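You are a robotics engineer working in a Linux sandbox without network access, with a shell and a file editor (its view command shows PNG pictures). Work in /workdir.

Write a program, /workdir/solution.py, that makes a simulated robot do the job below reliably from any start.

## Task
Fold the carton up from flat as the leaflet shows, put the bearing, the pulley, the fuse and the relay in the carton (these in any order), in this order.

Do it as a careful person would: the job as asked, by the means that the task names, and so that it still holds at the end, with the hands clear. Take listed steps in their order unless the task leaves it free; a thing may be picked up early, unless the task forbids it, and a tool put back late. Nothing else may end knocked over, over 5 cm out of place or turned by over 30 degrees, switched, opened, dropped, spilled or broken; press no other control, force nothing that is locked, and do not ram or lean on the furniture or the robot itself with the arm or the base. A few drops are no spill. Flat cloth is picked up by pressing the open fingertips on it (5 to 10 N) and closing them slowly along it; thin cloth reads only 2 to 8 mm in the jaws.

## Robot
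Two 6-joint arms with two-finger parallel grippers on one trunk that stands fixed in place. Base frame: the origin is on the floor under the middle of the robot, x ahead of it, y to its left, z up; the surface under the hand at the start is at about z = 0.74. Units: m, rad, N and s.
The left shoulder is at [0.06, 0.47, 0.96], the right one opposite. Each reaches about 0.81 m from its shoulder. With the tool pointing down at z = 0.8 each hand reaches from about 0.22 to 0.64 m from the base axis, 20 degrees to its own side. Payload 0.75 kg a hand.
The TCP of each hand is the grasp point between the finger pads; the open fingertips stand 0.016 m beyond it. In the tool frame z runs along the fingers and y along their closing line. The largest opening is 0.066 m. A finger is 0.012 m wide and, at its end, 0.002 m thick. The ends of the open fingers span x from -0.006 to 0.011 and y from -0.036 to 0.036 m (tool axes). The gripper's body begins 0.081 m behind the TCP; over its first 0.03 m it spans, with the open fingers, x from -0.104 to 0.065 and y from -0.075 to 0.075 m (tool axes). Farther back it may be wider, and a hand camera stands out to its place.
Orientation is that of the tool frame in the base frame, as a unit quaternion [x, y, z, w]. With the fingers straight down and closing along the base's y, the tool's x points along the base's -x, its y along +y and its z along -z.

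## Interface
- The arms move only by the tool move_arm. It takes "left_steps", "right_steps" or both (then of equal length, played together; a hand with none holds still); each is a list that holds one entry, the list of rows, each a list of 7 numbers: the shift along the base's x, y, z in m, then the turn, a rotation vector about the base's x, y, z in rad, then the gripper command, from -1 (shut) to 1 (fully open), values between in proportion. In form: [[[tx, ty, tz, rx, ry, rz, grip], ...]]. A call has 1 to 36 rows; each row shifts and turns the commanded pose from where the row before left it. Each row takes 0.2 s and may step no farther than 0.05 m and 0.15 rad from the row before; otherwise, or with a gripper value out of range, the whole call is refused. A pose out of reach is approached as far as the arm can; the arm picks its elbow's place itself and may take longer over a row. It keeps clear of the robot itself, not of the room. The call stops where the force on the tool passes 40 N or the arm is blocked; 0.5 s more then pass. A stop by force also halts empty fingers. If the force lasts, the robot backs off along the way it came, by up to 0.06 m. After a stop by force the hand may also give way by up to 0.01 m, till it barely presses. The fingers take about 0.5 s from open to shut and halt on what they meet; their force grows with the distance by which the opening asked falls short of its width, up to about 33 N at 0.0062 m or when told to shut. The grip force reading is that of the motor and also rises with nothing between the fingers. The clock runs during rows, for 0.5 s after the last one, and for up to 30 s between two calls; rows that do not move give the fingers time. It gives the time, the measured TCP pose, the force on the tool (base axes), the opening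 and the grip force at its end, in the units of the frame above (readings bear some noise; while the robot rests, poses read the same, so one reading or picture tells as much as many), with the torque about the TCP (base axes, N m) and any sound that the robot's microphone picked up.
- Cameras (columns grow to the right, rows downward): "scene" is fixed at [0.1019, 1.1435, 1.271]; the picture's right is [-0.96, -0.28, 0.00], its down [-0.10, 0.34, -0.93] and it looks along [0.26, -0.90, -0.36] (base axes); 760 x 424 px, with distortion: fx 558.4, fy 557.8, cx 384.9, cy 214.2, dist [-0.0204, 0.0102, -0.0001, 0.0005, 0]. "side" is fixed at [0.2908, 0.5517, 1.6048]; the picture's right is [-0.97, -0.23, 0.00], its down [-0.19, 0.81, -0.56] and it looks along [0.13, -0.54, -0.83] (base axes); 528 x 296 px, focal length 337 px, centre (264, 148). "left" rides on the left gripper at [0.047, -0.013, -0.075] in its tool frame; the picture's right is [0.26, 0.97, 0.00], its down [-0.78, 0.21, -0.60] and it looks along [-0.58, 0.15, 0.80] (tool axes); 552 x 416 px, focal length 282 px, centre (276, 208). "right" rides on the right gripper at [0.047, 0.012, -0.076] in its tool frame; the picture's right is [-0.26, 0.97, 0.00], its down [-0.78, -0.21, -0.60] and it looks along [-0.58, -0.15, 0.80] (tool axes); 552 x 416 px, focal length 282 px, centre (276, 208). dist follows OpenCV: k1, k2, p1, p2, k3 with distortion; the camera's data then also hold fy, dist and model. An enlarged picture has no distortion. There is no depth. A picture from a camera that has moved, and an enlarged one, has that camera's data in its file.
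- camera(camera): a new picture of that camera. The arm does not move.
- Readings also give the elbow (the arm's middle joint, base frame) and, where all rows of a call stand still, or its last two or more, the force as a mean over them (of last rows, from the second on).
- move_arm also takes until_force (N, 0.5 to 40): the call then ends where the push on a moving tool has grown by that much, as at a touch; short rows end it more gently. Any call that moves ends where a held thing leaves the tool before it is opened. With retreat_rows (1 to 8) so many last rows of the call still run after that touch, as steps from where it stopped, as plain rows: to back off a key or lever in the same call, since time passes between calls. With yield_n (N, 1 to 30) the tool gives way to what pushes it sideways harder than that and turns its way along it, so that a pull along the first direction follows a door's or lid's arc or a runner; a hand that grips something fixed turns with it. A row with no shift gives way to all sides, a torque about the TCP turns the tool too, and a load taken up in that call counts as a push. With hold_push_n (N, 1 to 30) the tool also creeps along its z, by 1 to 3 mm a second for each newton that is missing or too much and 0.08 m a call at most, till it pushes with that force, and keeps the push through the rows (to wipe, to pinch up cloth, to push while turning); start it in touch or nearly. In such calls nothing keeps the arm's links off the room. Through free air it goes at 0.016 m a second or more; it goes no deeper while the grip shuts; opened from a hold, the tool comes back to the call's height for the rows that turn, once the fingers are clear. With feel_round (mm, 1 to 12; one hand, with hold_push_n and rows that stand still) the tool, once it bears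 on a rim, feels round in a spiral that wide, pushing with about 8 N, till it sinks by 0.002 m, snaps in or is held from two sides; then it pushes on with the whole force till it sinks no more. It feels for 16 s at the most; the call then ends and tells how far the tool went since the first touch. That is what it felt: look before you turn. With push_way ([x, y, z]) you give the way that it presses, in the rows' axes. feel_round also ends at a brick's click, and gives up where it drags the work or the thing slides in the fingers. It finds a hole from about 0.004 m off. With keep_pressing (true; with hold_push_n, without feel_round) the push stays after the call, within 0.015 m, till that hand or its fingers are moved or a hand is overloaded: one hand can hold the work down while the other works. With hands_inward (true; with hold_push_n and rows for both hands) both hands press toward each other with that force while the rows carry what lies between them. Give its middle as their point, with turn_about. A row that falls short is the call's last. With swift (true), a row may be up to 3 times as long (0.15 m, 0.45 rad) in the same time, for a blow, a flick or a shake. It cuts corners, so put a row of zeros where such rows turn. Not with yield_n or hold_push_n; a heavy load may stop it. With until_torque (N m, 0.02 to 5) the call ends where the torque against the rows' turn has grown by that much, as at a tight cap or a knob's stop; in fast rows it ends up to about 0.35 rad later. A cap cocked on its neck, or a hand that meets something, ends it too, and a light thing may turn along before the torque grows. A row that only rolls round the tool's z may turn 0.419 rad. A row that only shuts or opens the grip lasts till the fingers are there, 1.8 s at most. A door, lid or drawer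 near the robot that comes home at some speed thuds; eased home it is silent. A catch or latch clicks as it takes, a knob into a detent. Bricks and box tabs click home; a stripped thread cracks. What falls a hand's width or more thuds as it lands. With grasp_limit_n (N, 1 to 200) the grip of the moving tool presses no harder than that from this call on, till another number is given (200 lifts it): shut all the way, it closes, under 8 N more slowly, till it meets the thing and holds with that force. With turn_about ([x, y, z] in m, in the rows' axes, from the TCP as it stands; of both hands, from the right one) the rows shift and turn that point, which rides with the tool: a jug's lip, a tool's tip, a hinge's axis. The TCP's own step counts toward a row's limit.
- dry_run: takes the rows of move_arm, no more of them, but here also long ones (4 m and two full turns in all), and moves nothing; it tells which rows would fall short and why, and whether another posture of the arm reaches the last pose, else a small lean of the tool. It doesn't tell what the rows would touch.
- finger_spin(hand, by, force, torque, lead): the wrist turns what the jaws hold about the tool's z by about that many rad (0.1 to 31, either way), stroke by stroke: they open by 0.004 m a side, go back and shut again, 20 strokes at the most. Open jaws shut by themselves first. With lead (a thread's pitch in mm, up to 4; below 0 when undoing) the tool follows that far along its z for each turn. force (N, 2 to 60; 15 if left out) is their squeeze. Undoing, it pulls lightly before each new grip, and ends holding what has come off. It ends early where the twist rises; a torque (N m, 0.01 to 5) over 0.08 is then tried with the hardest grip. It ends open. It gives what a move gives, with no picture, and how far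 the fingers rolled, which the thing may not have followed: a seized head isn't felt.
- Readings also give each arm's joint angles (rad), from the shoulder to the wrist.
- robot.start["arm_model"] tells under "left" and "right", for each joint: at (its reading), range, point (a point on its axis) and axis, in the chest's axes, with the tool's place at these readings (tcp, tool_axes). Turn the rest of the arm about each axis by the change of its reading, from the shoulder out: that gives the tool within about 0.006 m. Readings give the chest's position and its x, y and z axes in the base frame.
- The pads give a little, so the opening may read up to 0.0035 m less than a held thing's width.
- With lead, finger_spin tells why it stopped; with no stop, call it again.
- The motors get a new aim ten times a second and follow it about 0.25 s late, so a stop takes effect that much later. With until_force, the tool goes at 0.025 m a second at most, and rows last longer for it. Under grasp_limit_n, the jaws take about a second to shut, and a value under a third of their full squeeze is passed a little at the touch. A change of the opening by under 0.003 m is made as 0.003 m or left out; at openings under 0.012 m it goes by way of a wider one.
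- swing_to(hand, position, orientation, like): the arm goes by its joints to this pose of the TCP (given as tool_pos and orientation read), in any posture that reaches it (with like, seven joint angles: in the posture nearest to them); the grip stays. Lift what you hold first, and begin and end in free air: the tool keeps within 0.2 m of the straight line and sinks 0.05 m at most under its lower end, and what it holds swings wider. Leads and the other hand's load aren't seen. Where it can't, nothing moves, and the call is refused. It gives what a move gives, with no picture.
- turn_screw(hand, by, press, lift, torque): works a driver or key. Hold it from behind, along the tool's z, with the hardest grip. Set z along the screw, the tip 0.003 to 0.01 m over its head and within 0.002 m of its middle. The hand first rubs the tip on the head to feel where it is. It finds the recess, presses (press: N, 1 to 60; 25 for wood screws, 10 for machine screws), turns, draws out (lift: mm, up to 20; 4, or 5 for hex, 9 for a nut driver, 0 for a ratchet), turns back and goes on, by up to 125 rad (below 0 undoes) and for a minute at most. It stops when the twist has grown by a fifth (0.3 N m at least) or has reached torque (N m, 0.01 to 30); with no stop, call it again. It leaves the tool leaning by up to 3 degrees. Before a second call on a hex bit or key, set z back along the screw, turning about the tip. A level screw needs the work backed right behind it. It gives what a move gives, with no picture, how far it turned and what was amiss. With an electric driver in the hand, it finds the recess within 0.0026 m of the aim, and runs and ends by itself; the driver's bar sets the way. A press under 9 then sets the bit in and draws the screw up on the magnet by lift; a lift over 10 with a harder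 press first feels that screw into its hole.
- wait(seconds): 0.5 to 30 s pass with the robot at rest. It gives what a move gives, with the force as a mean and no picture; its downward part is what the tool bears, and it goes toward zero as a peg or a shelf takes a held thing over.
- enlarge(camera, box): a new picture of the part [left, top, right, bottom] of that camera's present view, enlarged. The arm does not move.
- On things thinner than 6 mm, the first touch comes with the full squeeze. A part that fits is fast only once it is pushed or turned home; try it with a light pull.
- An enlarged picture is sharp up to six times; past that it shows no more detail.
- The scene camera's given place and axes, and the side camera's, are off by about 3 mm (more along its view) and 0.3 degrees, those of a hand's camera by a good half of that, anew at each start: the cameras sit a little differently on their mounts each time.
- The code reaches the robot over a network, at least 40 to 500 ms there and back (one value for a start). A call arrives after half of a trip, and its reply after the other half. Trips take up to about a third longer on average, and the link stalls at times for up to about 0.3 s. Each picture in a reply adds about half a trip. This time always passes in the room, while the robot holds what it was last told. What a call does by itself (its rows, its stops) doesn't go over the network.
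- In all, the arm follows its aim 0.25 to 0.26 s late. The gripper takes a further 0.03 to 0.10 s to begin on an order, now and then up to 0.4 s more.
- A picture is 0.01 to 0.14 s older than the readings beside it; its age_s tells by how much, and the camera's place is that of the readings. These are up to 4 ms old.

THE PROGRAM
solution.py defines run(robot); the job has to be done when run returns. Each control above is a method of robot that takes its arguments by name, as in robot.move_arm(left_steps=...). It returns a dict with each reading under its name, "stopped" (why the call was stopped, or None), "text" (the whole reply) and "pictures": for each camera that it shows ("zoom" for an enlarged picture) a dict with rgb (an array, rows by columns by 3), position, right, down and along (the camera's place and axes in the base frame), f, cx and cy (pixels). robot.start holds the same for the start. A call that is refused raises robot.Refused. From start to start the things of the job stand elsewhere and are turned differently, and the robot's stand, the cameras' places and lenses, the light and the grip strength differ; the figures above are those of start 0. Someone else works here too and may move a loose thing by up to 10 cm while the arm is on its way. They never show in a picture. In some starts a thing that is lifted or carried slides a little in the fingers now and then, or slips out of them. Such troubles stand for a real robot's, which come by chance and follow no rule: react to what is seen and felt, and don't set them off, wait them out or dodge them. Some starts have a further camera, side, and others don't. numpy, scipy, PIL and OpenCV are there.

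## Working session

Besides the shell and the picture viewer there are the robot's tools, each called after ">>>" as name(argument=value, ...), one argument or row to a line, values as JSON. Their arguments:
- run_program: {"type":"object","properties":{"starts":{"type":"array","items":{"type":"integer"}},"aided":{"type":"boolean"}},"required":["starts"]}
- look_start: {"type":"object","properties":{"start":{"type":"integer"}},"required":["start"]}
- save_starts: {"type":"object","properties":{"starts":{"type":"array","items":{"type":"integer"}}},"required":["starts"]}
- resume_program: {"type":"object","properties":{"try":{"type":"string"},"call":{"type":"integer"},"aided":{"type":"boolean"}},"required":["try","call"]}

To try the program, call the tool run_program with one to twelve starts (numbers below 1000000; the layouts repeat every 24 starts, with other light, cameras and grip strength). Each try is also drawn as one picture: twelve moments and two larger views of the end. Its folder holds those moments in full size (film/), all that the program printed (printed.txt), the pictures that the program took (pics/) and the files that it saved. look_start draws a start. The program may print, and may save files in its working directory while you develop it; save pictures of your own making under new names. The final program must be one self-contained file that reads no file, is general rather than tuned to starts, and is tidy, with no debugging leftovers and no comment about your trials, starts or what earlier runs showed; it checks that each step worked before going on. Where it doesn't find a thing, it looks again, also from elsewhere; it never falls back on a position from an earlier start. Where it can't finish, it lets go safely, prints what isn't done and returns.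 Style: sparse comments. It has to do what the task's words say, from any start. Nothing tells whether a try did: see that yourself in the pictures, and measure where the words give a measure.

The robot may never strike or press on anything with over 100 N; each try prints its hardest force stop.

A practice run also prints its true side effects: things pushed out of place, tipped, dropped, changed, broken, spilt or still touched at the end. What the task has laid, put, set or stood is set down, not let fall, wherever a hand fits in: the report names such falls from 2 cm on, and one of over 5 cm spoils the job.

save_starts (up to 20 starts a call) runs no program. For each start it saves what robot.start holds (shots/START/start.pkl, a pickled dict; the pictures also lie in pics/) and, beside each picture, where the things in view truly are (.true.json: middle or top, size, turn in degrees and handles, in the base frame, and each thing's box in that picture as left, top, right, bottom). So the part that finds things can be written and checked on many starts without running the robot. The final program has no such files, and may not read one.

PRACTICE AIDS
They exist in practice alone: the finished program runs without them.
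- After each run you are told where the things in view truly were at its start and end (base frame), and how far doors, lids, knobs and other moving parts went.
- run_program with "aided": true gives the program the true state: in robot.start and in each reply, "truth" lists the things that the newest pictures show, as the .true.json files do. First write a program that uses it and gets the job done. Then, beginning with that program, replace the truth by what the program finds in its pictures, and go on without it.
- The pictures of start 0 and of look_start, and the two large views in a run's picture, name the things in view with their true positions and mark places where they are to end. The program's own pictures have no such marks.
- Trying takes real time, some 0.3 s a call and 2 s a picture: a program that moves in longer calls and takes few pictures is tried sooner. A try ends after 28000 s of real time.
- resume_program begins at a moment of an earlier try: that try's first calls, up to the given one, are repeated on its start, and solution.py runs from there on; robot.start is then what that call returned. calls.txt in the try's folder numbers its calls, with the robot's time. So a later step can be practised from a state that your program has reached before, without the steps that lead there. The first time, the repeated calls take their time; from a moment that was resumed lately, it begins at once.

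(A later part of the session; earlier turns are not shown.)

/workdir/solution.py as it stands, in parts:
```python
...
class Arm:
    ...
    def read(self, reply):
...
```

```bash
cd /workdir; cat src/e_fold.py
```

```text
class Finger:
    """One fingertip, steered in mm and N along the carton's u (counted toward the hand's own end), its v, and up."""

    def __init__(self, folder, arm, axes, width=0, toward=None):
        self.folder, self.rig, self.carton, self.arm = folder, folder.rig, folder.carton, arm
        self.axes, self.width, self.ground = axes, width, folder.ground[arm]
        self.toward = None if toward is None else self.vector(*toward, 0)

    @property
    def height(self):
        return 1000 * (self.arm.tip(self.toward)[2] - TABLE - self.ground)

    @property
    def lag(self):
        return 1000 * norm(self.arm.target()[0] - self.arm.pose()[0])

    def vector(self, u, v, up):
        return self.arm.side * u * self.carton.u + v * self.carton.v + up * Z

    def point(self, u, v, height):
        return self.carton.point(0, 0, self.ground) + self.vector(u, v, height) / 1000

    def pose(self, u, v, height, width=None, axes=None):
        self.width, self.axes = self.width if width is None else width, self.axes if axes is None else axes
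        return tip_at(self.point(u, v, height), self.axes, self.width / 1000, self.toward)

    def reach(self, *points):
        self.rig.travel({self.arm: [self.pose(*point) for point in points]})

    def go(self, *points, push=NONE, step=20, ease=0):
        """The holding hand meanwhile pushes back, and bears down less by `ease`."""
        self.arm.push, holder = self.vector(*push), self.rig.other(self.arm)
        if holder.holding:
            holder.push = -0.6 * self.arm.push * [1, 1, 0] + ease * Z
        self.rig.move({self.arm: [self.pose(*point) for point in points]}, step / 1000)

    def plant(self, u, v):
        """Stands the tip on the table."""
        self.reach((u, v, 10))
        self.rig.touch_down({self.arm: self.pose(u, v, 0)}, 15)
        self.arm.relax()
        self.ground = self.folder.ground[self.arm] = self.arm.tip(self.toward)[2] - TABLE


def polar(radius, degrees):
    return radius * np.array([cos(degrees), sin(degrees)])


class Folder:
    """Folds the carton. One hand holds it down while the other works."""

    def __init__(self, bench):
        self.bench, self.rig, self.carton = bench, bench.rig, bench.carton
        self.ground = dict.fromkeys(self.rig.arms, 0.002)

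    @property
    def station(self):
        return max(0.39, self.bench.table_edge + 0.085)

    def press(self, spots, lean):
        """Stands each hand's shut fingers on the card at (u, v), and presses."""
        fingers = {}
        for arm, spot in spots.items():
            for tilt in 0, -4, -8:
                fingers[arm] = Finger(self, arm, sidewise(arm, -Y, lean, tilt))
                if arm.stretch(*fingers[arm].pose(*spot, 0)[:2]) < 0.52:
                    break
        self.rig.travel({arm: [fingers[arm].pose(*spot, 14)] for arm, spot in spots.items()})
        self.rig.touch_down({arm: fingers[arm].pose(*spot, 4) for arm, spot in spots.items()}, 17)
        self.ground.update({arm: arm.tip()[2] - TABLE - THICK for arm in spots})

    def hold(self, arm, u, v, lean, *doubts):
        self.press({arm: (u, v)}, lean)
        self.bench.look([self.rig.other(arm)], *doubts)
        arm.holding = True

    def shift(self, x, slack=1):
        """Slides the carton by its flat ends to the middle of the table, square to the robot and this far from it."""
        rig, carton = self.rig, self.carton
        flat = [arm for arm in rig.arms if carton["outer", arm.side] < 15]
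        for _ in range(4):
            self.bench.look(rig.arms)
            middle, goal, yaw = carton.point(0, 0, 0), np.array([x, 0, TABLE]), carton["yaw"]
            if not flat or max(abs(middle[0] - x) / 0.008, abs(middle[1]) / 0.015, abs(yaw) / 4) < slack:
                return
            across = {arm: np.clip(1000 * (0.4 - carton.point(arm.side * 0.16, 0, 0)[0]), -45, 45) for arm in flat}
            self.press({arm: (160, across[arm]) if arm in flat else (47, 0) for arm in rig.arms}, 23)
            ways, shares = {}, np.linspace(0, 1, 2 + int(abs(yaw) / 5))[1:]
            for arm in rig.arms:
                (position, axes), spoke = arm.target(), arm.tip() - middle
                shifts = [t * (goal - middle) + turn(np.radians(-t * yaw) * Z) @ spoke - spoke for t in shares]
                ways[arm] = [(position + shift, axes, None) for shift in shifts]
                arm.push = 7 * unit(shifts[-1] - ([NONE] + shifts)[-2])
            rig.move(ways, 0.008)
            carton.state.update(x=x, y=0, yaw=0)
        raise Setback("the carton does not slide into place")

    def repeat(self, action, arm, doubt, done, complaint):
        """Acts and looks by turns till it is done."""
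        for tries_left in 3, 2, 1, 0:
            self.bench.look([arm], doubt)
            if done():
                return
            if tries_left:
                action()
        raise Setback(complaint)

    def lift_ear(self, arm, sv):
        """Pushes on the edge of a flat ear, so that friction takes it up."""
        finger, v = Finger(self, arm, endwise(arm, self.carton.u, 14), 66, (1, 0)), sv * 100
        finger.plant(192, v)
        finger.go((186.5, v, 0), (186.5, v, 0), push=(-11, 0, -2))
        for angles in (3, 7, 12, 17, 22), (27, 32, 37, 42):
            finger.go(*[(114.7 + 71.5 * cos(a), v, 71.5 * sin(a)) for a in angles],
                      push=(-11 * cos(angles[1] + 2), 0, -11 * sin(angles[1] + 2)), step=7)
        finger.go((181, v, 55), (205, v, 40))

    def pull_wall(self, arm, sv):
        """Takes the lifted ear in the jaws and turns the wall up by it."""
        rig, v = self.rig, sv * 105
        finger = Finger(self, arm, endwise(arm, self.carton.u, 42), 66, (1, 0))
        finger.reach((205, v, 20))
        finger.go((200, v, 5), (166, v, 7))
        rig.move({arm: [(None, None, 0)] * 3})
        if arm.opening < 0.0008:
            raise Setback("the ear is not in the jaws")
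        rig.travel({rig.other(arm): [self.bench.look_pose(rig.other(arm))]})
        (position, axes), crease, most = arm.target(), finger.point(0, sv * 77, 1), 45 if sv < 0 else 60
        angles = *range(5, most + 1, 5), *np.linspace(most, 0.6 * (most - 14), 4)
        turns = [turn(np.radians(sv * angle) * self.carton.u) for angle in angles]
        rig.move({arm: [(crease + r @ (position - crease), r @ axes, None) for r in turns]})
        position, axes = arm.target()
        rig.move({arm: [(None, None, 0.05)] * 3 + [(position - 0.06 * axes[:, 2] + 0.02 * Z, None, None)]})

    def on_ear(self, sv, angle, along, up, off=0):
        """The point beside an ear at this angle, so far along it, up its wall and off its outer face."""
        wall, (out, inward) = self.carton["wall", sv], polar(along, angle) + polar(off, angle - 90)
        return 114.7 + out, sv * (77 + up * cos(wall) - inward * sin(wall)), up * sin(wall) + inward * cos(wall)

    def flatten_ear(self, arm, sv):
        finger = Finger(self, arm, sidewise(arm, self.carton.u, 15))
        finger.reach(self.on_ear(sv, 40, 56, 14))
        finger.go(*[self.on_ear(sv, angle, 56, 14) for angle in (20, 10, 0, -3)], step=8)
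        finger.go(self.on_ear(sv, 30, 56, 14))

    def overfold_wall(self, arm, sv, u):
        """Gets a finger under the wall and lays it nearly onto the base, as it springs halfway back."""
        start = self.carton["wall", sv]
        finger = Finger(self, arm, sidewise(arm, self.carton.u, 33, sv * 8), 66, (0, sv))

        def behind(angle):
            if angle <= 80:
                below = np.interp(angle, [min(start, 79), 80], [max(57 * sin(start) - 7, 8), 11])
                return (u, sv * (77 + 57 * cos(angle) + 1.5 * sin(angle) - 0.2 * below), 57 * sin(angle) - below + 3,
                        np.interp(angle, [min(start, 69), 70], [66, 45]))
            out, up = polar(np.interp(angle, [100, 108, 160], [46, 44, 48]), angle) + polar(2, angle - 90)
            tilt = sv * np.interp(angle, [80, 130], [8, 15])
            return u, sv * (77 + out), up + 4.5, 45, sidewise(arm, self.carton.u, 33, tilt)

        finger.reach((u, sv * (90 + 57 * cos(start)), behind(start)[2]))
        finger.go(behind(start))
        for angle in 30, 45, 60, 80, 100, 115, 130:
            if angle > start:
                push = 0, -sv * (7 if angle <= 80 else 8 * sin(angle)), 4 * cos(angle)
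                # Past upright, the bent ear props the base up under the holding hand until it slips.
                finger.go(behind(max(start, angle - 7)), behind(angle), push=push, step=6 if angle <= 100 else 2.5,
                          ease=4 * (angle == 130 and sv > 0))
                if angle > 50:
                    arm.strain()
        # From here on the ears are levered back, which takes much more force.
        for angle, force in (140, 10), (147, 17), (153, 19), (157, 20), (160, 20), (163, 20), (166, 20):
            finger.go(behind(angle), push=(3, -sv * 7 * sin(angle), -force), step=2)
            if angle > 155 and (finger.height < (20 if sv < 0 else 23) or norm(arm.force) > 32):
                break
        arm.relax()
        finger.go((u, sv * 45, 33), (u, sv * 70, 48), (u, sv * 100, 48))

    def raise_wall(self, sv):
        rig, look, carton, wall, ear = self.rig, self.bench.look, self.carton, ("wall", sv), ("ear", 1, sv)
        right, doubts = [rig.right], (between(wall, 0, 100), between(ear, -45, 45), between(("ear", -1, sv), -45, 10))
        look(rig.arms, *doubts)
        self.shift(max(0.425, self.bench.table_edge + 0.112) if sv < 0 else 0.39)
        if carton[wall] < 9:
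            if carton[ear] < 11:
                self.hold(rig.left, 135, sv * 100, 20)
                self.repeat(lambda: self.lift_ear(rig.right, sv), rig.right, between(ear, 0, 45),
                            lambda: carton[ear] >= 11, "the ear slips off the finger")
            self.pull_wall(rig.right, sv)
            look(rig.arms, between(wall, 0, 45), between(ear, 0, 45))
            if carton[wall] < 9:
                raise Setback("the wall did not come up with its ear")
        if carton[wall] < 35 and carton[ear] > 12:
            self.flatten_ear(rig.right, sv)
            look(right, between(wall, 0, 45), between(ear, 0, 45))
        arm, u, v = (rig.right, -40, 45) if sv < 0 else (rig.left, 80, -35)
        self.hold(rig.other(arm), 38 - u, v, 30)
        self.overfold_wall(arm, sv, u)
        carton.state.update({wall: 84, ear: -33, ("ear", -1, sv): -33})
        look(rig.arms, *doubts)
        if carton[wall] < 80:
            raise Setback("the wall sprang too far back")

    def sweep_ear(self, arm, sv):
        """Lays the ear nearly onto its wall and stops there a moment, as it springs halfway back."""
        finger = Finger(self, arm, sidewise(arm, self.carton.u, 23))
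        finger.reach(self.on_ear(sv, -57, 52, 33, 12))
        for angles in (*range(-42, 100, 20), *range(110, 171, 10)), range(150, 60, -20):
            finger.go(*[self.on_ear(sv, angle, 52, 33, 12) for angle in angles], step=15)

    def fold_ear(self, arm, sv):
        rig, look, carton, wall, ear = self.rig, self.bench.look, self.carton, ("wall", sv), ("ear", arm.side, sv)
        doubt = [{ear: angle} for angle in (-35, -10, 0, 83)]
        look(rig.arms, doubt)
        self.shift(self.station, 2)
        # The holding fingers also keep the wall from leaning in, or its ear would catch on the flat end.
        self.hold(rig.other(arm), 47, sv * 55, 23, between(wall, 70, 100))
        root = carton.point(arm.side * 0.115, sv * 0.077, 0)
        self.sweep_ear(arm, sv)
        carton.state[ear] = 83
        look(rig.arms, doubt)
        if norm(carton.point(arm.side * 0.115, sv * 0.077, 0) - root) > 0.008:
            raise Setback("the ear caught and dragged the carton along")
        if carton[ear] < 35:
            raise Setback("the ear still stands out")
        carton.state[ear] = 83

    def push_wall(self, arm, sv):
        """Pushes a standing wall past upright; the friction in its crease then keeps it some degrees farther in."""
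        finger = Finger(self, arm, sidewise(arm, self.carton.u, 20))
        finger.reach((85, sv * 106, 43))
        finger.go((85, sv * 75.5, 43), push=(0, -3 * sv, 0), step=8)
        finger.go((85, sv * 100, 43), step=10)

    def lift_flap(self, arm):
        """Pushes on the edge of a flat end, so that friction takes it up, and curls it."""
        finger = Finger(self, arm, endwise(arm, self.carton.u, 14), 66, (1, 0))
        start = max(self.carton["top", arm.side] + self.carton["inner", arm.side], 0)

        def edge(angle):
            outer = min(max(angle - start, 0) / 3, 6)
            out, up = polar(61, outer) + polar(np.interp(angle, [44, 60], [59, 54]), outer + angle)
            return 118 + out, 0, up

        finger.plant(244, 0)
        finger.go(*[edge(max(start - 5, 0))] * 2, push=(-10, 0, -2))
        for angles, force in ((2, 5, 8, 12, 16), 11.5), ((20, 24, 28), 13), ((33, 38, 44), 12):
            push = -force * cos(angles[1] + 3), 0, -force * sin(angles[1] + 3)
            finger.go(*[edge(max(start - 5, angle)) for angle in angles], push=push, step=5)
        finger.go(*map(edge, (50, 56, 64)), push=(-7, 0, -3), step=5)
        finger.go((226, 0, 56), (258, 0, 38))

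    def raise_end(self, arm):
        """Reaches in under the curled end and stands its outer wall up, past the ears."""
        finger = Finger(self, arm, endwise(arm, self.carton.u, 42), 66, (1, 0))

        def under(*angles):
            return [(118 + 51 * cos(angle), 0, 51 * sin(angle)) for angle in angles]

        finger.reach((254, 0, 18))
        finger.go((246, 0, 5), (200, 0, 5), (178, 0, 6), push=(-2, 0, 0), step=12)
        for angles in (12, 20, 30), (42, 55), (68, 80):
            finger.go(*under(*angles), push=(-5 * sin(angles[1]), 0, 4 * cos(angles[1])), step=8)
            # An ear that stands too far out wedges the wall.
            if finger.lag > 15:
                finger.go((178, 0, 10), (254, 0, 14))
                for sv in SIDES:
                    self.sweep_ear(arm, sv)
                return
        finger.go(*under(60, 45, 30), (210, 0, 75))

    def roll_end(self, arm):
        """One finger rolls the end over; the other then backs it while the tabs are worked into their slots."""
        rig, u = self.rig, self.carton.u
        finger = Finger(self, arm, endwise(arm, u, 40), 66, (-1, 0))

        def rolled(angle, length, backing):
            inner = np.array([110.7, 57]) - polar(length, angle) + polar(1.5, angle + 90)
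            out, down = 123 - inner[0], inner[1] - backing
            return inner[0], 0, inner[1], np.hypot(out, down), endwise(arm, u, np.degrees(np.arctan2(down, out)))

        def rock(leans, width, push=NONE):
            arm.push = push
            rig.move({arm: [tip_at(finger.point(110, 0, 16.5), endwise(arm, u, lean), width) for lean in leans]})

        finger.reach((238, 0, 58))
        finger.go((200, 0, 58), (170, 0, 76), (145, 0, 86), (100, 0, 86), push=(-2, 0, 0), step=12)
        finger.go(rolled(-38, 35, 42), rolled(-20, 34, 38), push=(-2, 0, -1), step=12)
        finger.go(rolled(-5, 34, 36), rolled(10, 34, 34), push=(0, 0, -4), step=12)
        finger.go(rolled(22, 37, 31), rolled(33, 42, 27), push=(0, 0, -5), step=12)
        finger.go(rolled(47, 46, 22), rolled(62, 47, 17), push=(0, 0, -2), step=12)
        if finger.height > 24:
            raise Setback("the end did not roll over")
        for _ in range(4):
            rock((-3, 0, 3, 6, 8, 8), 0)
            if arm.opening < 0.0105:
                break
            rock((3, -3), arm.opening + 0.004)
        for lean in -4, -8, -12, -16, -20:
            heard = rig.clicks
            rock([lean], 0, -4 * Z)
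            if heard >= 2:
                break
        rock([lean] * 3, 0.033)
        rock([0], 0.033)

    def seat_end(self, arm):
        """Presses on top of the rolled end, which takes the tabs all the way down."""
        finger = Finger(self, arm, sidewise(arm, self.carton.u, -3))
        finger.reach((113, 0, 74))
        self.rig.touch_down({arm: finger.pose(113, 0, 63)}, 24)
        arm.relax()
        finger.go((113, 0, 80))

    def close_end(self, arm):
        rig, look, carton, shapes = self.rig, self.bench.look, self.carton, end_shapes(arm.side)
        outer, top, inner = shapes[0]

        def stands():
            look(rig.arms, shapes)
            return carton[outer] > (62 if rig.clicks >= 2 else 80)

        stood = stands()
        if not stood or rig.clicks < 2:
            self.shift(self.station, 2.5)
            self.hold(rig.other(arm), 47, 0, 23)
            self.repeat(lambda: self.lift_flap(arm), arm, shapes,
                        lambda: carton[outer] + carton[top] + carton[inner] > 11, "the end slips off the finger")
            self.repeat(lambda: self.raise_end(arm), arm, shapes, lambda: carton[outer] > 25, "the end wall stays down")
            if carton["outer", -arm.side] < 80:
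                for sv in SIDES:
                    self.push_wall(arm, sv)
            self.roll_end(arm)
            if not stands():
                raise Setback("the end sprang open")
        carton.state.update(shapes[-1])
        self.seat_end(arm)
        if rig.clicks < 2 and not stood:
            raise Setback("the tabs did not click home")
        rig.clicks = 0

    def steps(self):
        arms, walls = self.rig.arms, {"front": -1, "back": 1}.items()
        return ([(f"raise the {name} wall", self.raise_wall, sv) for name, sv in walls]
                + [(f"fold the {arm.name} {name} ear in", self.fold_ear, arm, sv) for arm in arms for name, sv in walls]
                + [(f"roll the {arm.name} end over", self.close_end, arm) for arm in arms])
```

```bash
cd /workdir; sed -n 160,275p runs/088_start183/log.txt | cut -c1-170; echo -----; cat runs/089*/log.txt | cut -c1-170
```

```text
    [238, 0, 0] at [237, -4, 0] lag4 w66 [-6, 11, 6] 12 rbe=82
    [234, 0, 26] at [231, 0, 25] lag3 w66 [0, 9, -5] 10 liw=7 low=4 lwt=8
    [228, 0, 39] at [208, -13, 39] lag24 w66 [1, -1, -6] 17 liw=0 low=0 lwt=0
    [217, 0, 52] at [205, -11, 47] lag17 w66 [1, -1, -6] 13 
    [197, 0, 57] at [187, -8, 56] lag13 w66 [-8, 6, 2] 15 
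    [258, 0, 38] at [258, 2, 39] lag2 w66 [7, -4, -3] 11 
261 lift_flap left  | 
263 look l [416, 3] 0.8 z0.6 q0.88 n139 low=4 lwt=1 liw=-7 | c=[420, -2] 0 bw=77 fw=79 lbe=82 lfe=82 rbe=82 rfe=83
  plant [246, -2, 0] ground 0.6 F 14
    [238, 0, 0] at [234, -5, 0] lag6 w66 [-4, 8, 5] 17 
    [234, 0, 27] at [229, -2, 27] lag5 w66 [-1, 7, -5] 12 liw=8 low=5 lwt=8
    [228, 0, 39] at [225, -2, 36] lag5 w66 [1, 6, -6] 10 liw=10 low=7 lwt=10
    [217, 0, 52] at [204, -10, 47] lag17 w66 [0, 0, -7] 8 liw=0 low=0 lwt=0
    [197, 0, 57] at [187, -8, 56] lag13 w66 [-7, 6, 1] 9 
    [258, 0, 38] at [258, 0, 37] lag1 w66 [8, -3, -4] 12 
271 lift_flap left  | 
273 look l [416, 3] 0.6 z0.8 q0.96 n135 low=6 lwt=-2 liw=-6 | c=[421, -4] -1 bw=77 fw=79 lbe=82 lfe=82 rbe=82 rfe=83
  plant [244, -4, 0] ground 0.8 F 15
    [238, 0, 0] at [231, -3, 0] lag8 w66 [-8, 11, 3] 6 
    [234, 0, 27] at [226, -3, 29] lag8 w66 [0, 7, -6] 8 liw=7 low=7 lwt=7
    [228, 0, 39] at [208, -13, 37] lag24 w66 [0, 0, -7] 11 liw=0 low=0 lwt=0
    [217, 0, 52] at [203, -10, 48] lag17 w66 [5, -4, -4] 9 
    [197, 0, 57] at [186, -7, 56] lag13 w66 [-7, 6, 2] 12 
    [258, 0, 38] at [259, 1, 38] lag2 w66 [8, -5, -4] 8 
281 lift_flap left  | 
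283 look l [416, 3] 0.6 z1.3 q0.98 n133 low=5 lwt=6 liw=-9 | c=[421, -6] -1 bw=77 fw=79 lbe=82 lfe=82 rbe=82 rfe=83
PRINT Trying to roll the left end over: the end slips off the finger.
289 look lr [418, -4] -0.0 z0.3 q0.97 n314 low=-1 lwt=10 liw=-9 | c=[421, -6] -1 bw=77 fw=79 lbe=82 lfe=82 rbe=82 rfe=83
289 look lr [418, -4] -0.0 z0.3 q0.98 n314 | c=[421, -6] -1 
  press r z4.3 v-4 F[-8, -7, 16] r0.49 
294 look l [419, -2] 0.1 z0.1 q0.99 n144 | c=[422, -6] -1 
294 look l [419, -2] 0.1 z0.2 q0.99 n144 low=-2 lwt=8 liw=-6 | c=[422, -6] -1 bw=77 fw=79 lbe=82 lfe=82 rbe=82 rfe=83
  plant [245, -4, 0] ground 0.8 F 16
    [238, 0, 0] at [237, -3, 1] lag3 w66 [-8, 11, 5] 18 
    [234, 0, 25] at [232, 0, 25] lag2 w66 [0, 8, -6] 14 liw=8 low=3 lwt=9
    [228, 0, 39] at [207, -11, 38] lag23 w66 [1, 0, -6] 15 liw=0 low=0 lwt=0
    [217, 0, 52] at [203, -11, 47] lag18 w66 [0, 0, -5] 19 
    [197, 0, 57] at [185, -7, 57] lag14 w66 [-7, 6, 2] 16 
    [258, 0, 38] at [259, 1, 40] lag2 w66 [8, -4, -4] 17 
302 lift_flap left  | 
304 look l [419, -2] -0.2 z0.2 q0.88 n152 low=-3 lwt=5 liw=-0 | c=[423, -5] -1 bw=77 fw=79 lbe=82 lfe=82 rbe=82 rfe=83
  plant [245, -3, 0] ground 0.6 F 15
    [238, 0, 0] at [236, -2, 0] lag2 w66 [-5, 11, 9] 14 
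    [234, 0, 24] at [232, 1, 23] lag3 w66 [0, 8, -5] 18 liw=8 low=3 lwt=8
    [228, 0, 39] at [227, 1, 37] lag3 w66 [2, 8, -5] 19 liw=12 low=6 lwt=12 rfe=82
    [217, 0, 52] at [219, 0, 48] lag4 w66 [1, 6, -4] 16 liw=15 low=5 lwt=24
    [197, 0, 57] at [192, 0, 60] lag6 w66 [-6, 10, 7] 16 lwt=60 low=0
    [258, 0, 38] at [257, 1, 39] lag2 w66 [9, -5, -4] 17 lwt=26 liw=0
312 lift_flap left  | 
314 look l [420, -2] -0.4 z0.4 q0.85 n140 low=5 lwt=21 liw=-5 | c=[425, -6] -1 bw=77 fw=79 lbe=82 lfe=82 lwt=26 rbe=82 rfe=82
314 look l [420, -2] -0.6 z0.5 q0.80 n158 low=-0 lwt=23 liw=1 | c=[425, -6] -1 bw=77 fw=79 lbe=82 lfe=82 lwt=26 rbe=82 rfe=82
    [178, 0, 6] at [179, -1, 6] lag1 w66 [-6, 5, 4] 14 low=5 lwt=34
    [162, 0, 25] at [166, 5, 26] lag7 w66 [0, 4, -8] 14 low=28 lwt=28
    [147, 0, 42] at [145, 3, 45] lag5 w66 [0, 3, -7] 15 low=57 lwt=27
    [127, 0, 50] at [122, 1, 55] lag7 w66 [-8, 7, 4] 14 lbe=88 lfe=88 low=85
    [210, 0, 75] at [208, 1, 74] lag3 w66 [8, -4, -5] 13 lbe=82 lfe=82 low=39
320 raise_end left  | 
322 look l [420, -2] -0.7 z0.6 q0.97 n118 low=38 lwt=37 liw=-5 | c=[425, -6] -2 bw=77 fw=79 lbe=82 lfe=82 low=39 lwt=27 rbe=82 rfe=82
    [85, -76, 43] at [86, -76, 44] lag1 w0 [-14, 12, 10] 13 fw=92 lfe=88 low=37
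    [85, -100, 43] at [86, -99, 41] lag2 w0 [6, -7, -4] 15 fw=89 lfe=85
325 push_wall left -1  | 
    [85, 76, 43] at [92, 82, 47] lag10 w0 [17, -7, -3] 16 bw=92 fw=88 lbe=88 low=36
    [85, 100, 43] at [84, 98, 43] lag2 w0 [-12, 8, 2] 15 bw=87 lbe=83
328 push_wall left 1  | 
    [100, 0, 86] at [99, -1, 86] lag2 w66 [-7, 6, 3] 13 bw=84 fw=86 lbe=90 lfe=90 low=90 lwt=34
    [79, 0, 70] at [80, 2, 72] lag2 w54 [-4, 7, 5] 12 liw=10 lwt=63
    [77, 0, 53] at [80, 2, 50] lag3 w49 [-5, 3, 4] 13 bw=86 liw=11 low=89 lwt=96
    [75, 0, 35] at [74, -2, 34] lag2 w49 [-5, 6, 5] 13 liw=28 lwt=98
    [87, 0, 16] at [83, -3, 17] lag5 w36 [-7, 5, 5] 13 liw=52
    rock [110, 20] lean 8 w9.7 [8, -8, 0] liw=112 low=90 lwt=68
  TXT 336 heard: click, click
    rock [111, 19] lean -4 w8.4 [-10, 10, 11] liw=100 lwt=80
    rock [111, 19] lean -8 w9.5 [-10, 13, 11] lwt=81
    rock [112, 16] lean -8 w33.6 [-4, 4, 1] bw=87 fw=87 liw=98
    rock [111, 18] lean -0 w33.6 [9, -9, -5] fw=88
339 roll_end left  | 
342 look lr [419, -6] -0.4 z-0.5 q0.94 n400 low=84 lwt=85 liw=37 | c=[423, -9] -1 bw=87 fw=88 lbe=90 lfe=90 liw=98 low=90 lwt=81 rbe=82 rfe=82
  seat [-116, -1, 60] [3, -2, 26] bw=88 liw=92 lwt=87
    [113, 0, 80] at [114, 1, 81] lag2 w0 [5, -6, -5]  liw=91 lwt=88
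348 seat_end left  | 
== 348 roll the right end over
351 look lr [419, -4] -0.3 z-0.1 q0.94 n399 row=1 rwt=-0 riw=-5 | c=[424, -9] -1 bw=88 fw=88 lbe=90 lfe=90 liw=91 low=90 lwt=88 rbe=82 rfe=82
351 look lr [419, -4] -0.3 z-0.1 q0.94 n402 | c=[424, -9] -1 
  press l z4.4 v-2 F[-2, 4, 18] r0.50 
356 look r [420, -7] -0.1 z0.5 q0.91 n189 | c=[425, -10] -1 
356 look r [420, -7] -0.1 z0.5 q0.90 n188 row=1 rwt=1 riw=-3 | c=[425, -10] -1 bw=88 fw=88 lbe=90 lfe=90 liw=91 low=90 lwt=88 rbe=82 rfe=82
  plant [246, -4, 0] ground -0.3 F 16
    [238, 0, 0] at [237, -4, 0] lag4 w66 [-11, -13, 5] 19 
    [234, 0, 27] at [233, -4, 25] lag3 w66 [-3, -9, -5] 19 riw=10 row=3 rwt=10
    [228, 0, 39] at [229, -3, 37] lag4 w66 [-1, -9, -4] 22 riw=15 row=4 rwt=15
    [217, 0, 52] at [214, -5, 46] lag8 w66 [0, -5, -5] 21 riw=14 row=12 rwt=23
    [197, 0, 57] at [195, -4, 56] lag5 w66 [-8, -10, 3] 19 riw=13 row=17 rwt=35
    [258, 0, 38] at [258, 0, 42] lag4 w66 [9, 4, -3] 16 row=3 rwt=13 riw=0
365 lift_flap right  | 
367 look r [420, -7] 0.0 z0.4 q0.90 n196 row=4 rwt=16 riw=-5 | c=[425, -10] -1 bw=88 fw=88 lbe=90 lfe=90 liw=91 low=90 lwt=88 rbe=82 rfe=82 row=3 rwt=13
367 look r [420, -7] 0.1 z0.4 q0.91 n196 row=3 rwt=16 riw=-4 | c=[425, -10] -1 bw=88 fw=88 lbe=90 lfe=90 liw=91 low=90 lwt=88 rbe=82 rfe=82 row=3 rwt=13
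    [178, 0, 6] at [177, -2, 6] lag2 w66 [-7, -6, 4] 17 riw=5 row=12 rwt=21
    [162, 0, 25] at [164, 2, 26] lag4 w66 [-1, -2, -9] 15 rfe=83 row=31 rwt=16 riw=0
    [147, 0, 42] at [148, 2, 43] lag3 w66 [0, -3, -7] 15 rbe=86 rfe=86 row=56 rwt=14
    [127, 0, 50] at [125, 1, 51] lag2 w66 [-6, -7, 3] 18 rbe=89 rfe=89 row=83
    [210, 0, 75] at [209, 1, 76] lag2 w66 [8, 3, -5] 15 row=38
373 raise_end right  | 
375 look r [420, -7] 0.0 z0.6 q0.95 n183 row=36 rwt=89 riw=17 | c=[426, -10] -1 bw=88 fw=88 lbe=90 lfe=90 liw=91 low=90 lwt=88 rbe=89 rfe=89 row=38 rwt=14
    [100, 0, 86] at [102, 0, 86] lag2 w66 [-8, -6, 3] 17 rbe=90 rfe=90 riw=7 row=90 rwt=28
    [79, 0, 70] at [81, 4, 72] lag5 w55 [-5, -6, 4] 17 riw=10 rwt=62
    [77, 0, 53] at [81, 1, 50] lag4 w49 [-6, -4, 5] 15 row=89 rwt=97
    [75, 0, 35] at [74, -3, 32] lag4 w49 [-7, -5, 4] 15 riw=28 rwt=99
    [87, 0, 16] at [86, -3, 17] lag3 w34 [-8, -6, 5] 16 riw=52
    rock [113, 19] lean 7 w9.5 [9, 7, 1] riw=111 row=90 rwt=69
  TXT 383 heard: click, click
    rock [114, 18] lean -4 w8.6 [-10, -10, 11] riw=100 rwt=80
    rock [114, 18] lean -8 w9.5 [-12, -14, 12] riw=99 rwt=81
    rock [111, 14] lean -8 w32.5 [-6, -5, 1] liw=92 riw=98
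    rock [111, 15] lean -0 w32.5 [10, 9, -5] 
386 roll_end right  | 
389 look lr [422, -5] 0.4 z-0.6 q0.93 n471 row=83 rwt=76 riw=95 | c=[426, -8] 0 bw=88 fw=88 lbe=90 lfe=90 liw=92 low=90 lwt=88 rbe=90 rfe=90 riw=98 row=90 rwt=81
-----
3 look lr [391, -3] 2.1 z0.6 q0.98 n368 low=-1 lwt=6 liw=-5 | c=[398, -6] 2 lbe=83 lfe=84 rbe=84 rfe=85
  press r z4.1 v-4 F[-1, -1, 19] r0.47 bw=78 fw=80
8 look l [392, -1] 2.1 z0.6 q0.99 n173 | c=[399, -6] 2 
  plant [246, -3, 0] ground -0.1 F 14
    [238, 0, 0] at [238, -2, 0] lag2 w66 [-8, 11, 9] 17 
    [234, 0, 27] at [233, -3, 26] lag3 w66 [-2, 10, -6] 15 liw=10 low=3 lwt=10
    [228, 0, 39] at [228, -2, 36] lag4 w66 [0, 10, -5] 17 liw=15 lwt=16
    [217, 0, 52] at [216, -3, 47] lag5 w66 [0, 7, -3] 15 lwt=35 low=0
    [197, 0, 57] at [195, -3, 60] lag4 w66 [-8, 10, 9] 15 liw=16 lwt=58
    [258, 0, 38] at [258, 1, 39] lag1 w66 [8, -5, -5] 16 lwt=25 liw=0
19 look l [392, -1] 2.1 z0.5 q0.94 n180 low=1 lwt=24 liw=0 | c=[400, -5] 2 bw=78 fw=80 lbe=83 lfe=84 lwt=25 rbe=84 rfe=85
22 look lr [392, -2] 2.0 z0.7 q0.96 n386 row=-1 rwt=8 riw=-7 | c=[399, -6] 2 bw=78 fw=80 lbe=83 lfe=84 lwt=25 rbe=84 rfe=85
  press l z4.0 v-3 F[-3, 5, 18] r0.47 
27 look r [393, -4] 2.1 z0.9 q0.96 n178 | c=[400, -7] 2 
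  plant [246, -3, 0] ground -0.4 F 14
    [238, 0, 0] at [237, -3, 0] lag3 w66 [-9, -12, 5] 23 lbe=82
    [234, 0, 27] at [232, -3, 27] lag3 w66 [-2, -11, -5] 18 riw=11 row=3 rwt=11
    [228, 0, 39] at [222, -5, 37] lag8 w66 [1, -8, -5] 17 riw=12 row=11 rwt=13
    [217, 0, 52] at [211, -8, 46] lag11 w66 [-1, -4, -6] 16 riw=14 row=14 rwt=21
    [197, 0, 57] at [194, -5, 56] lag6 w66 [-7, -8, 2] 20 riw=13 row=19 rwt=33
    [258, 0, 38] at [258, 0, 39] lag1 w66 [2, 0, 4] 14 row=4 rwt=12 riw=0
38 look r [393, -4] 2.1 z1.0 q0.95 n188 row=3 rwt=18 riw=-5 | c=[400, -7] 2 bw=78 fw=80 lbe=82 lfe=84 lwt=25 rbe=84 rfe=85 row=4 rwt=12
```

```bash
cd /workdir; python3 - <<'E'
p='src/e_fold.py'
s=open(p).read()
a="((2, 5, 8, 12, 16), 11.5), ((20, 24, 28), 13), ((33, 38, 44), 12)"
assert s.count(a)==1
open(p,'w').write(s.replace(a,"((2, 5, 8, 12, 16), 13), ((20, 24, 28), 15), ((33, 38, 44), 15)"))
E
cat src/[a-z]_*.py > solution.py; python3 -m py_compile solution.py; mkdir -p old/v91; cp src/*.py solution.py old/v91/; awk 'length>120' solution.py | wc -l; grep -n "truth\|open(\|pickle" solution.py; wc solution.py; python3 -m pyflakes solution.py 2>&1 | head
```

```text
0
 1410  8557 69618 solution.py
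python3.13: No module named pyflakes
```

>>> run_program(
  starts=[192,193,194,195,196,197,198,199,200,201,202,203],
)

```text
start 192: the program ran to its end; ended at 756 s after 452 calls; force stops 0; side effects: none; picture: runs/091_start192/film.png
truly, at the start (base frame, m): carton middle [0.379, 0.028, 0.741], turned -77.0 degrees; bearing middle [0.432, 0.333, 0.75], turned 131.0 degrees; carton inside top [0.383, 0.029, 0.743], turned -77.0 degrees; pulley middle [0.65, 0.175, 0.755], turned 73.0 degrees; fuse middle [0.265, -0.358, 0.754], turned 30.0 degrees; relay middle [0.457, -0.311, 0.756], turned -82.0 degrees; carton right inner wall middle [0.426, -0.179, 0.741], turned to 0.0 degrees (shut 90.0, open 0.0); carton right wall top middle [0.419, -0.148, 0.741], turned to 0.0 degrees (shut 90.0, open 0.0); carton right outer wall middle [0.412, -0.116, 0.741], turned to 0.0 degrees (shut 90.0, open 0.0); carton right front ear middle [0.311, -0.141, 0.741], turned to 0.0 degrees (shut 90.0, open 0.0); carton left outer wall middle [0.346, 0.171, 0.741], turned to 0.0 degrees (shut 90.0, open 0.0); carton left wall top middle [0.339, 0.203, 0.741], turned to 0.0 degrees (shut 90.0, open 0.0); carton left front ear middle [0.244, 0.15, 0.741], turned to 0.0 degrees (shut 90.0, open 0.0); carton front wall middle [0.276, 0.004, 0.741], turned to 0.0 degrees (shut 90.0, open 0.0); carton left inner wall middle [0.332, 0.234, 0.741], turned to 0.0 degrees (shut 90.0, open 0.0); carton left back ear middle [0.447, 0.197, 0.741], turned to 0.0 degrees (shut 90.0, open 0.0)
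truly, at the end (base frame, m): carton middle [0.398, -0.002, 0.741], turned -85.0 degrees; bearing middle [0.355, 0.054, 0.753], turned 142.0 degrees; carton inside top [0.402, -0.001, 0.743], turned -85.0 degrees; pulley middle [0.422, 0.058, 0.758], turned 86.0 degrees; fuse middle [0.4, -0.062, 0.757], turned 5.0 degrees; relay middle [0.408, -0.004, 0.759], turned 5.0 degrees; carton left wall top middle [0.387, 0.113, 0.799], turned to 91.5 degrees (shut 90.0, open 0.0); carton right wall top middle [0.409, -0.116, 0.799], turned to 92.9 degrees (shut 90.0, open 0.0); carton left outer wall middle [0.387, 0.116, 0.771], turned to 89.5 degrees (shut 90.0, open 0.0); carton right outer wall middle [0.409, -0.12, 0.771], turned to 89.5 degrees (shut 90.0, open 0.0); carton left inner wall middle [0.388, 0.109, 0.771], turned to 87.8 degrees (shut 90.0, open 0.0); carton right inner wall middle [0.409, -0.113, 0.771], turned to 86.4 degrees (shut 90.0, open 0.0); carton right front ear middle [0.367, -0.12, 0.77], turned to 89.6 degrees (shut 90.0, open 0.0); carton left back ear middle [0.429, 0.117, 0.77], turned to 89.6 degrees (shut 90.0, open 0.0); carton left front ear middle [0.345, 0.109, 0.77], turned to 89.6 degrees (shut 90.0, open 0.0); carton right back ear middle [0.451, -0.112, 0.77], turned to 89.6 degrees (shut 90.0, open 0.0)
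truly, parts that move: carton right inner wall turns from 90 (shut) to 0 (open) degrees: 0 at the start, 0 to 108.6 on the way, 86.4 at the end; carton right wall top turns from 90 (shut) to 0 (open) degrees: 0 at the start, 0 to 99.8 on the way, 92.9 at the end; carton right outer wall turns from 90 (shut) to 0 (open) degrees: 0 at the start, -2.4 to 90.5 on the way, 89.5 at the end; carton right front ear turns from 90 (shut) to 0 (open) degrees: 0 at the start, -75.4 to 161 on the way, 89.6 at the end; carton left outer wall turns from 90 (shut) to 0 (open) degrees: 0 at the start, -0.1 to 90.5 on the way, 89.5 at the end; carton left wall top turns from 90 (shut) to 0 (open) degrees: 0 at the start, 0 to 98.4 on the way, 91.5 at the end; carton left front ear turns from 90 (shut) to 0 (open) degrees: 0 at the start, -75.4 to 162.6 on the way, 89.6 at the end; carton front wall turns from 90 (shut) to 0 (open) degrees: 0 at the start, 0 to 160.5 on the way, 89.3 at the end
The carton is folded and holds all four parts.

start 193: the program ran to its end; ended at 772 s after 467 calls; force stops 0; side effects: none; picture: runs/091_start193/film.png
truly, at the start (base frame, m): carton middle [0.515, -0.008, 0.741], turned -92.0 degrees; bearing middle [0.648, 0.268, 0.75], turned 8.0 degrees; carton inside top [0.519, -0.008, 0.743], turned -92.0 degrees; pulley middle [0.471, 0.318, 0.755], turned 171.0 degrees; fuse middle [0.408, -0.442, 0.754], turned -135.0 degrees; relay middle [0.593, -0.323, 0.756], turned 159.0 degrees; carton right front ear middle [0.404, -0.153, 0.741], turned to 0.0 degrees (shut 90.0, open 0.0); carton right inner wall middle [0.506, -0.219, 0.741], turned to 0.0 degrees (shut 90.0, open 0.0); carton left front ear middle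 [0.416, 0.146, 0.741], turned to 0.0 degrees (shut 90.0, open 0.0); carton right wall top middle [0.507, -0.187, 0.741], turned to 0.0 degrees (shut 90.0, open 0.0); carton right outer wall middle [0.509, -0.155, 0.741], turned to 0.0 degrees (shut 90.0, open 0.0); carton front wall middle [0.409, -0.003, 0.741], turned to 0.0 degrees (shut 90.0, open 0.0); carton left outer wall middle [0.521, 0.14, 0.741], turned to 0.0 degrees (shut 90.0, open 0.0); carton left wall top middle [0.522, 0.172, 0.741], turned to 0.0 degrees (shut 90.0, open 0.0); carton left inner wall middle [0.523, 0.204, 0.741], turned to 0.0 degrees (shut 90.0, open 0.0); carton right back ear middle [0.613, -0.161, 0.741], turned to 0.0 degrees (shut 90.0, open 0.0)
truly, at the end (base frame, m): carton middle [0.404, -0.01, 0.741], turned -87.0 degrees; bearing middle [0.363, 0.043, 0.753], turned 16.0 degrees; carton inside top [0.408, -0.01, 0.743], turned -87.0 degrees; pulley middle [0.429, 0.046, 0.758], turned -177.0 degrees; fuse middle [0.403, -0.069, 0.757], turned -178.0 degrees; relay middle [0.392, -0.013, 0.759], turned -177.0 degrees; carton right wall top middle [0.41, -0.125, 0.799], turned to 92.6 degrees (shut 90.0, open 0.0); carton left wall top middle [0.399, 0.105, 0.799], turned to 91.7 degrees (shut 90.0, open 0.0); carton right outer wall middle [0.41, -0.129, 0.771], turned to 89.5 degrees (shut 90.0, open 0.0); carton left outer wall middle [0.398, 0.108, 0.771], turned to 89.5 degrees (shut 90.0, open 0.0); carton right inner wall middle [0.41, -0.122, 0.771], turned to 86.7 degrees (shut 90.0, open 0.0); carton left inner wall middle [0.399, 0.101, 0.771], turned to 87.6 degrees (shut 90.0, open 0.0); carton right back ear middle [0.452, -0.123, 0.77], turned to 89.6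 degrees (shut 90.0, open 0.0); carton left back ear middle [0.441, 0.107, 0.77], turned to 89.6 degrees (shut 90.0, open 0.0); carton left front ear middle [0.357, 0.103, 0.77], turned to 89.6 degrees (shut 90.0, open 0.0); carton front wall middle [0.327, -0.014, 0.771], turned to 89.3 degrees (shut 90.0, open 0.0)
truly, parts that move: carton right front ear turns from 90 (shut) to 0 (open) degrees: 0 at the start, -75.2 to 159 on the way, 89.6 at the end; carton right inner wall turns from 90 (shut) to 0 (open) degrees: 0 at the start, 0 to 111.8 on the way, 86.7 at the end; carton left front ear turns from 90 (shut) to 0 (open) degrees: 0 at the start, -75.2 to 167.1 on the way, 89.6 at the end; carton right wall top turns from 90 (shut) to 0 (open) degrees: 0 at the start, 0 to 99.3 on the way, 92.6 at the end; carton right outer wall turns from 90 (shut) to 0 (open) degrees: 0 at the start, -2.6 to 90.5 on the way, 89.5 at the end; carton front wall turns from 90 (shut) to 0 (open) degrees: 0 at the start, 0 to 160.4 on the way, 89.3 at the end; carton left outer wall turns from 90 (shut) to 0 (open) degrees: 0 at the start, -0.1 to 90.5 on the way, 89.5 at the end; carton left wall top turns from 90 (shut) to 0 (open) degrees: 0 at the start, -0.4 to 99.4 on the way, 91.7 at the end
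Trying to roll the left end over: the end slips off the finger.
The carton is folded and holds all four parts.

start 194: the program ran to its end; ended at 867 s after 486 calls; force stops 0; side effects: none; picture: runs/091_start194/film.png
truly, at the start (base frame, m): carton middle [0.488, 0.025, 0.741], turned -107.0 degrees; bearing middle [0.484, 0.424, 0.75], turned -37.0 degrees; carton inside top [0.492, 0.024, 0.743], turned -107.0 degrees; pulley middle [0.416, 0.273, 0.755], turned 101.0 degrees; fuse middle [0.407, -0.311, 0.754], turned 73.0 degrees; relay middle [0.567, -0.322, 0.756], turned -113.0 degrees; carton front wall middle [0.387, 0.055, 0.741], turned to 0.0 degrees (shut 90.0, open 0.0); carton right front ear middle [0.346, -0.089, 0.741], turned to 0.0 degrees (shut 90.0, open 0.0); carton left front ear middle [0.431, 0.198, 0.741], turned to 0.0 degrees (shut 90.0, open 0.0); carton right wall top middle [0.437, -0.147, 0.741], turned to 0.0 degrees (shut 90.0, open 0.0); carton right inner wall middle [0.428, -0.178, 0.741], turned to 0.0 degrees (shut 90.0, open 0.0); carton right outer wall middle [0.446, -0.116, 0.741], turned to 0.0 degrees (shut 90.0, open 0.0); carton left outer wall middle [0.53, 0.166, 0.741], turned to 0.0 degrees (shut 90.0, open 0.0); carton left wall top middle [0.539, 0.197, 0.741], turned to 0.0 degrees (shut 90.0, open 0.0); carton left inner wall middle [0.548, 0.228, 0.741], turned to 0.0 degrees (shut 90.0, open 0.0); carton right back ear middle [0.545, -0.148, 0.741], turned to 0.0 degrees (shut 90.0, open 0.0)
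truly, at the end (base frame, m): carton middle [0.401, 0.007, 0.741], turned -86.0 degrees; bearing middle [0.362, 0.059, 0.753], turned -27.0 degrees; carton inside top [0.405, 0.007, 0.743], turned -86.0 degrees; pulley middle [0.428, 0.062, 0.758], turned 113.0 degrees; fuse middle [0.403, -0.051, 0.757], turned 4.0 degrees; relay middle [0.394, 0.009, 0.759], turned -175.0 degrees; carton right wall top middle [0.41, -0.108, 0.799], turned to 92.6 degrees (shut 90.0, open 0.0); carton left wall top middle [0.393, 0.121, 0.799], turned to 92.3 degrees (shut 90.0, open 0.0); carton right outer wall middle [0.41, -0.112, 0.771], turned to 89.5 degrees (shut 90.0, open 0.0); carton left outer wall middle [0.393, 0.125, 0.771], turned to 89.5 degrees (shut 90.0, open 0.0); carton right front ear middle [0.367, -0.111, 0.77], turned to 89.6 degrees (shut 90.0, open 0.0); carton right inner wall middle [0.409, -0.105, 0.771], turned to 86.7 degrees (shut 90.0, open 0.0); carton left inner wall middle [0.394, 0.118, 0.771], turned to 87.0 degrees (shut 90.0, open 0.0); carton left back ear middle [0.435, 0.124, 0.77], turned to 89.6 degrees (shut 90.0, open 0.0); carton right back ear middle [0.452, -0.105, 0.77], turned to 89.6 degrees (shut 90.0, open 0.0); carton left front ear middle [0.351, 0.118, 0.77], turned to 89.6 degrees (shut 90.0, open 0.0)
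truly, parts that move: carton front wall turns from 90 (shut) to 0 (open) degrees: 0 at the start, 0 to 160.6 on the way, 89.3 at the end; carton right front ear turns from 90 (shut) to 0 (open) degrees: 0 at the start, -75.8 to 162.8 on the way, 89.6 at the end; carton left front ear turns from 90 (shut) to 0 (open) degrees: 0 at the start, -75.8 to 165.5 on the way, 89.6 at the end; carton right wall top turns from 90 (shut) to 0 (open) degrees: 0 at the start, 0 to 98.8 on the way, 92.6 at the end; carton right inner wall turns from 90 (shut) to 0 (open) degrees: 0 at the start, 0 to 109.2 on the way, 86.7 at the end; carton right outer wall turns from 90 (shut) to 0 (open) degrees: 0 at the start, -3.5 to 90.5 on the way, 89.5 at the end; carton left outer wall turns from 90 (shut) to 0 (open) degrees: 0 at the start, -0.1 to 90.5 on the way, 89.5 at the end; carton left wall top turns from 90 (shut) to 0 (open) degrees: 0 at the start, 0 to 99.2 on the way, 92.3 at the end
Trying to move the fuse aside: the jaws missed the fuse.
Trying to raise the back wall: the wall sprang too far back.
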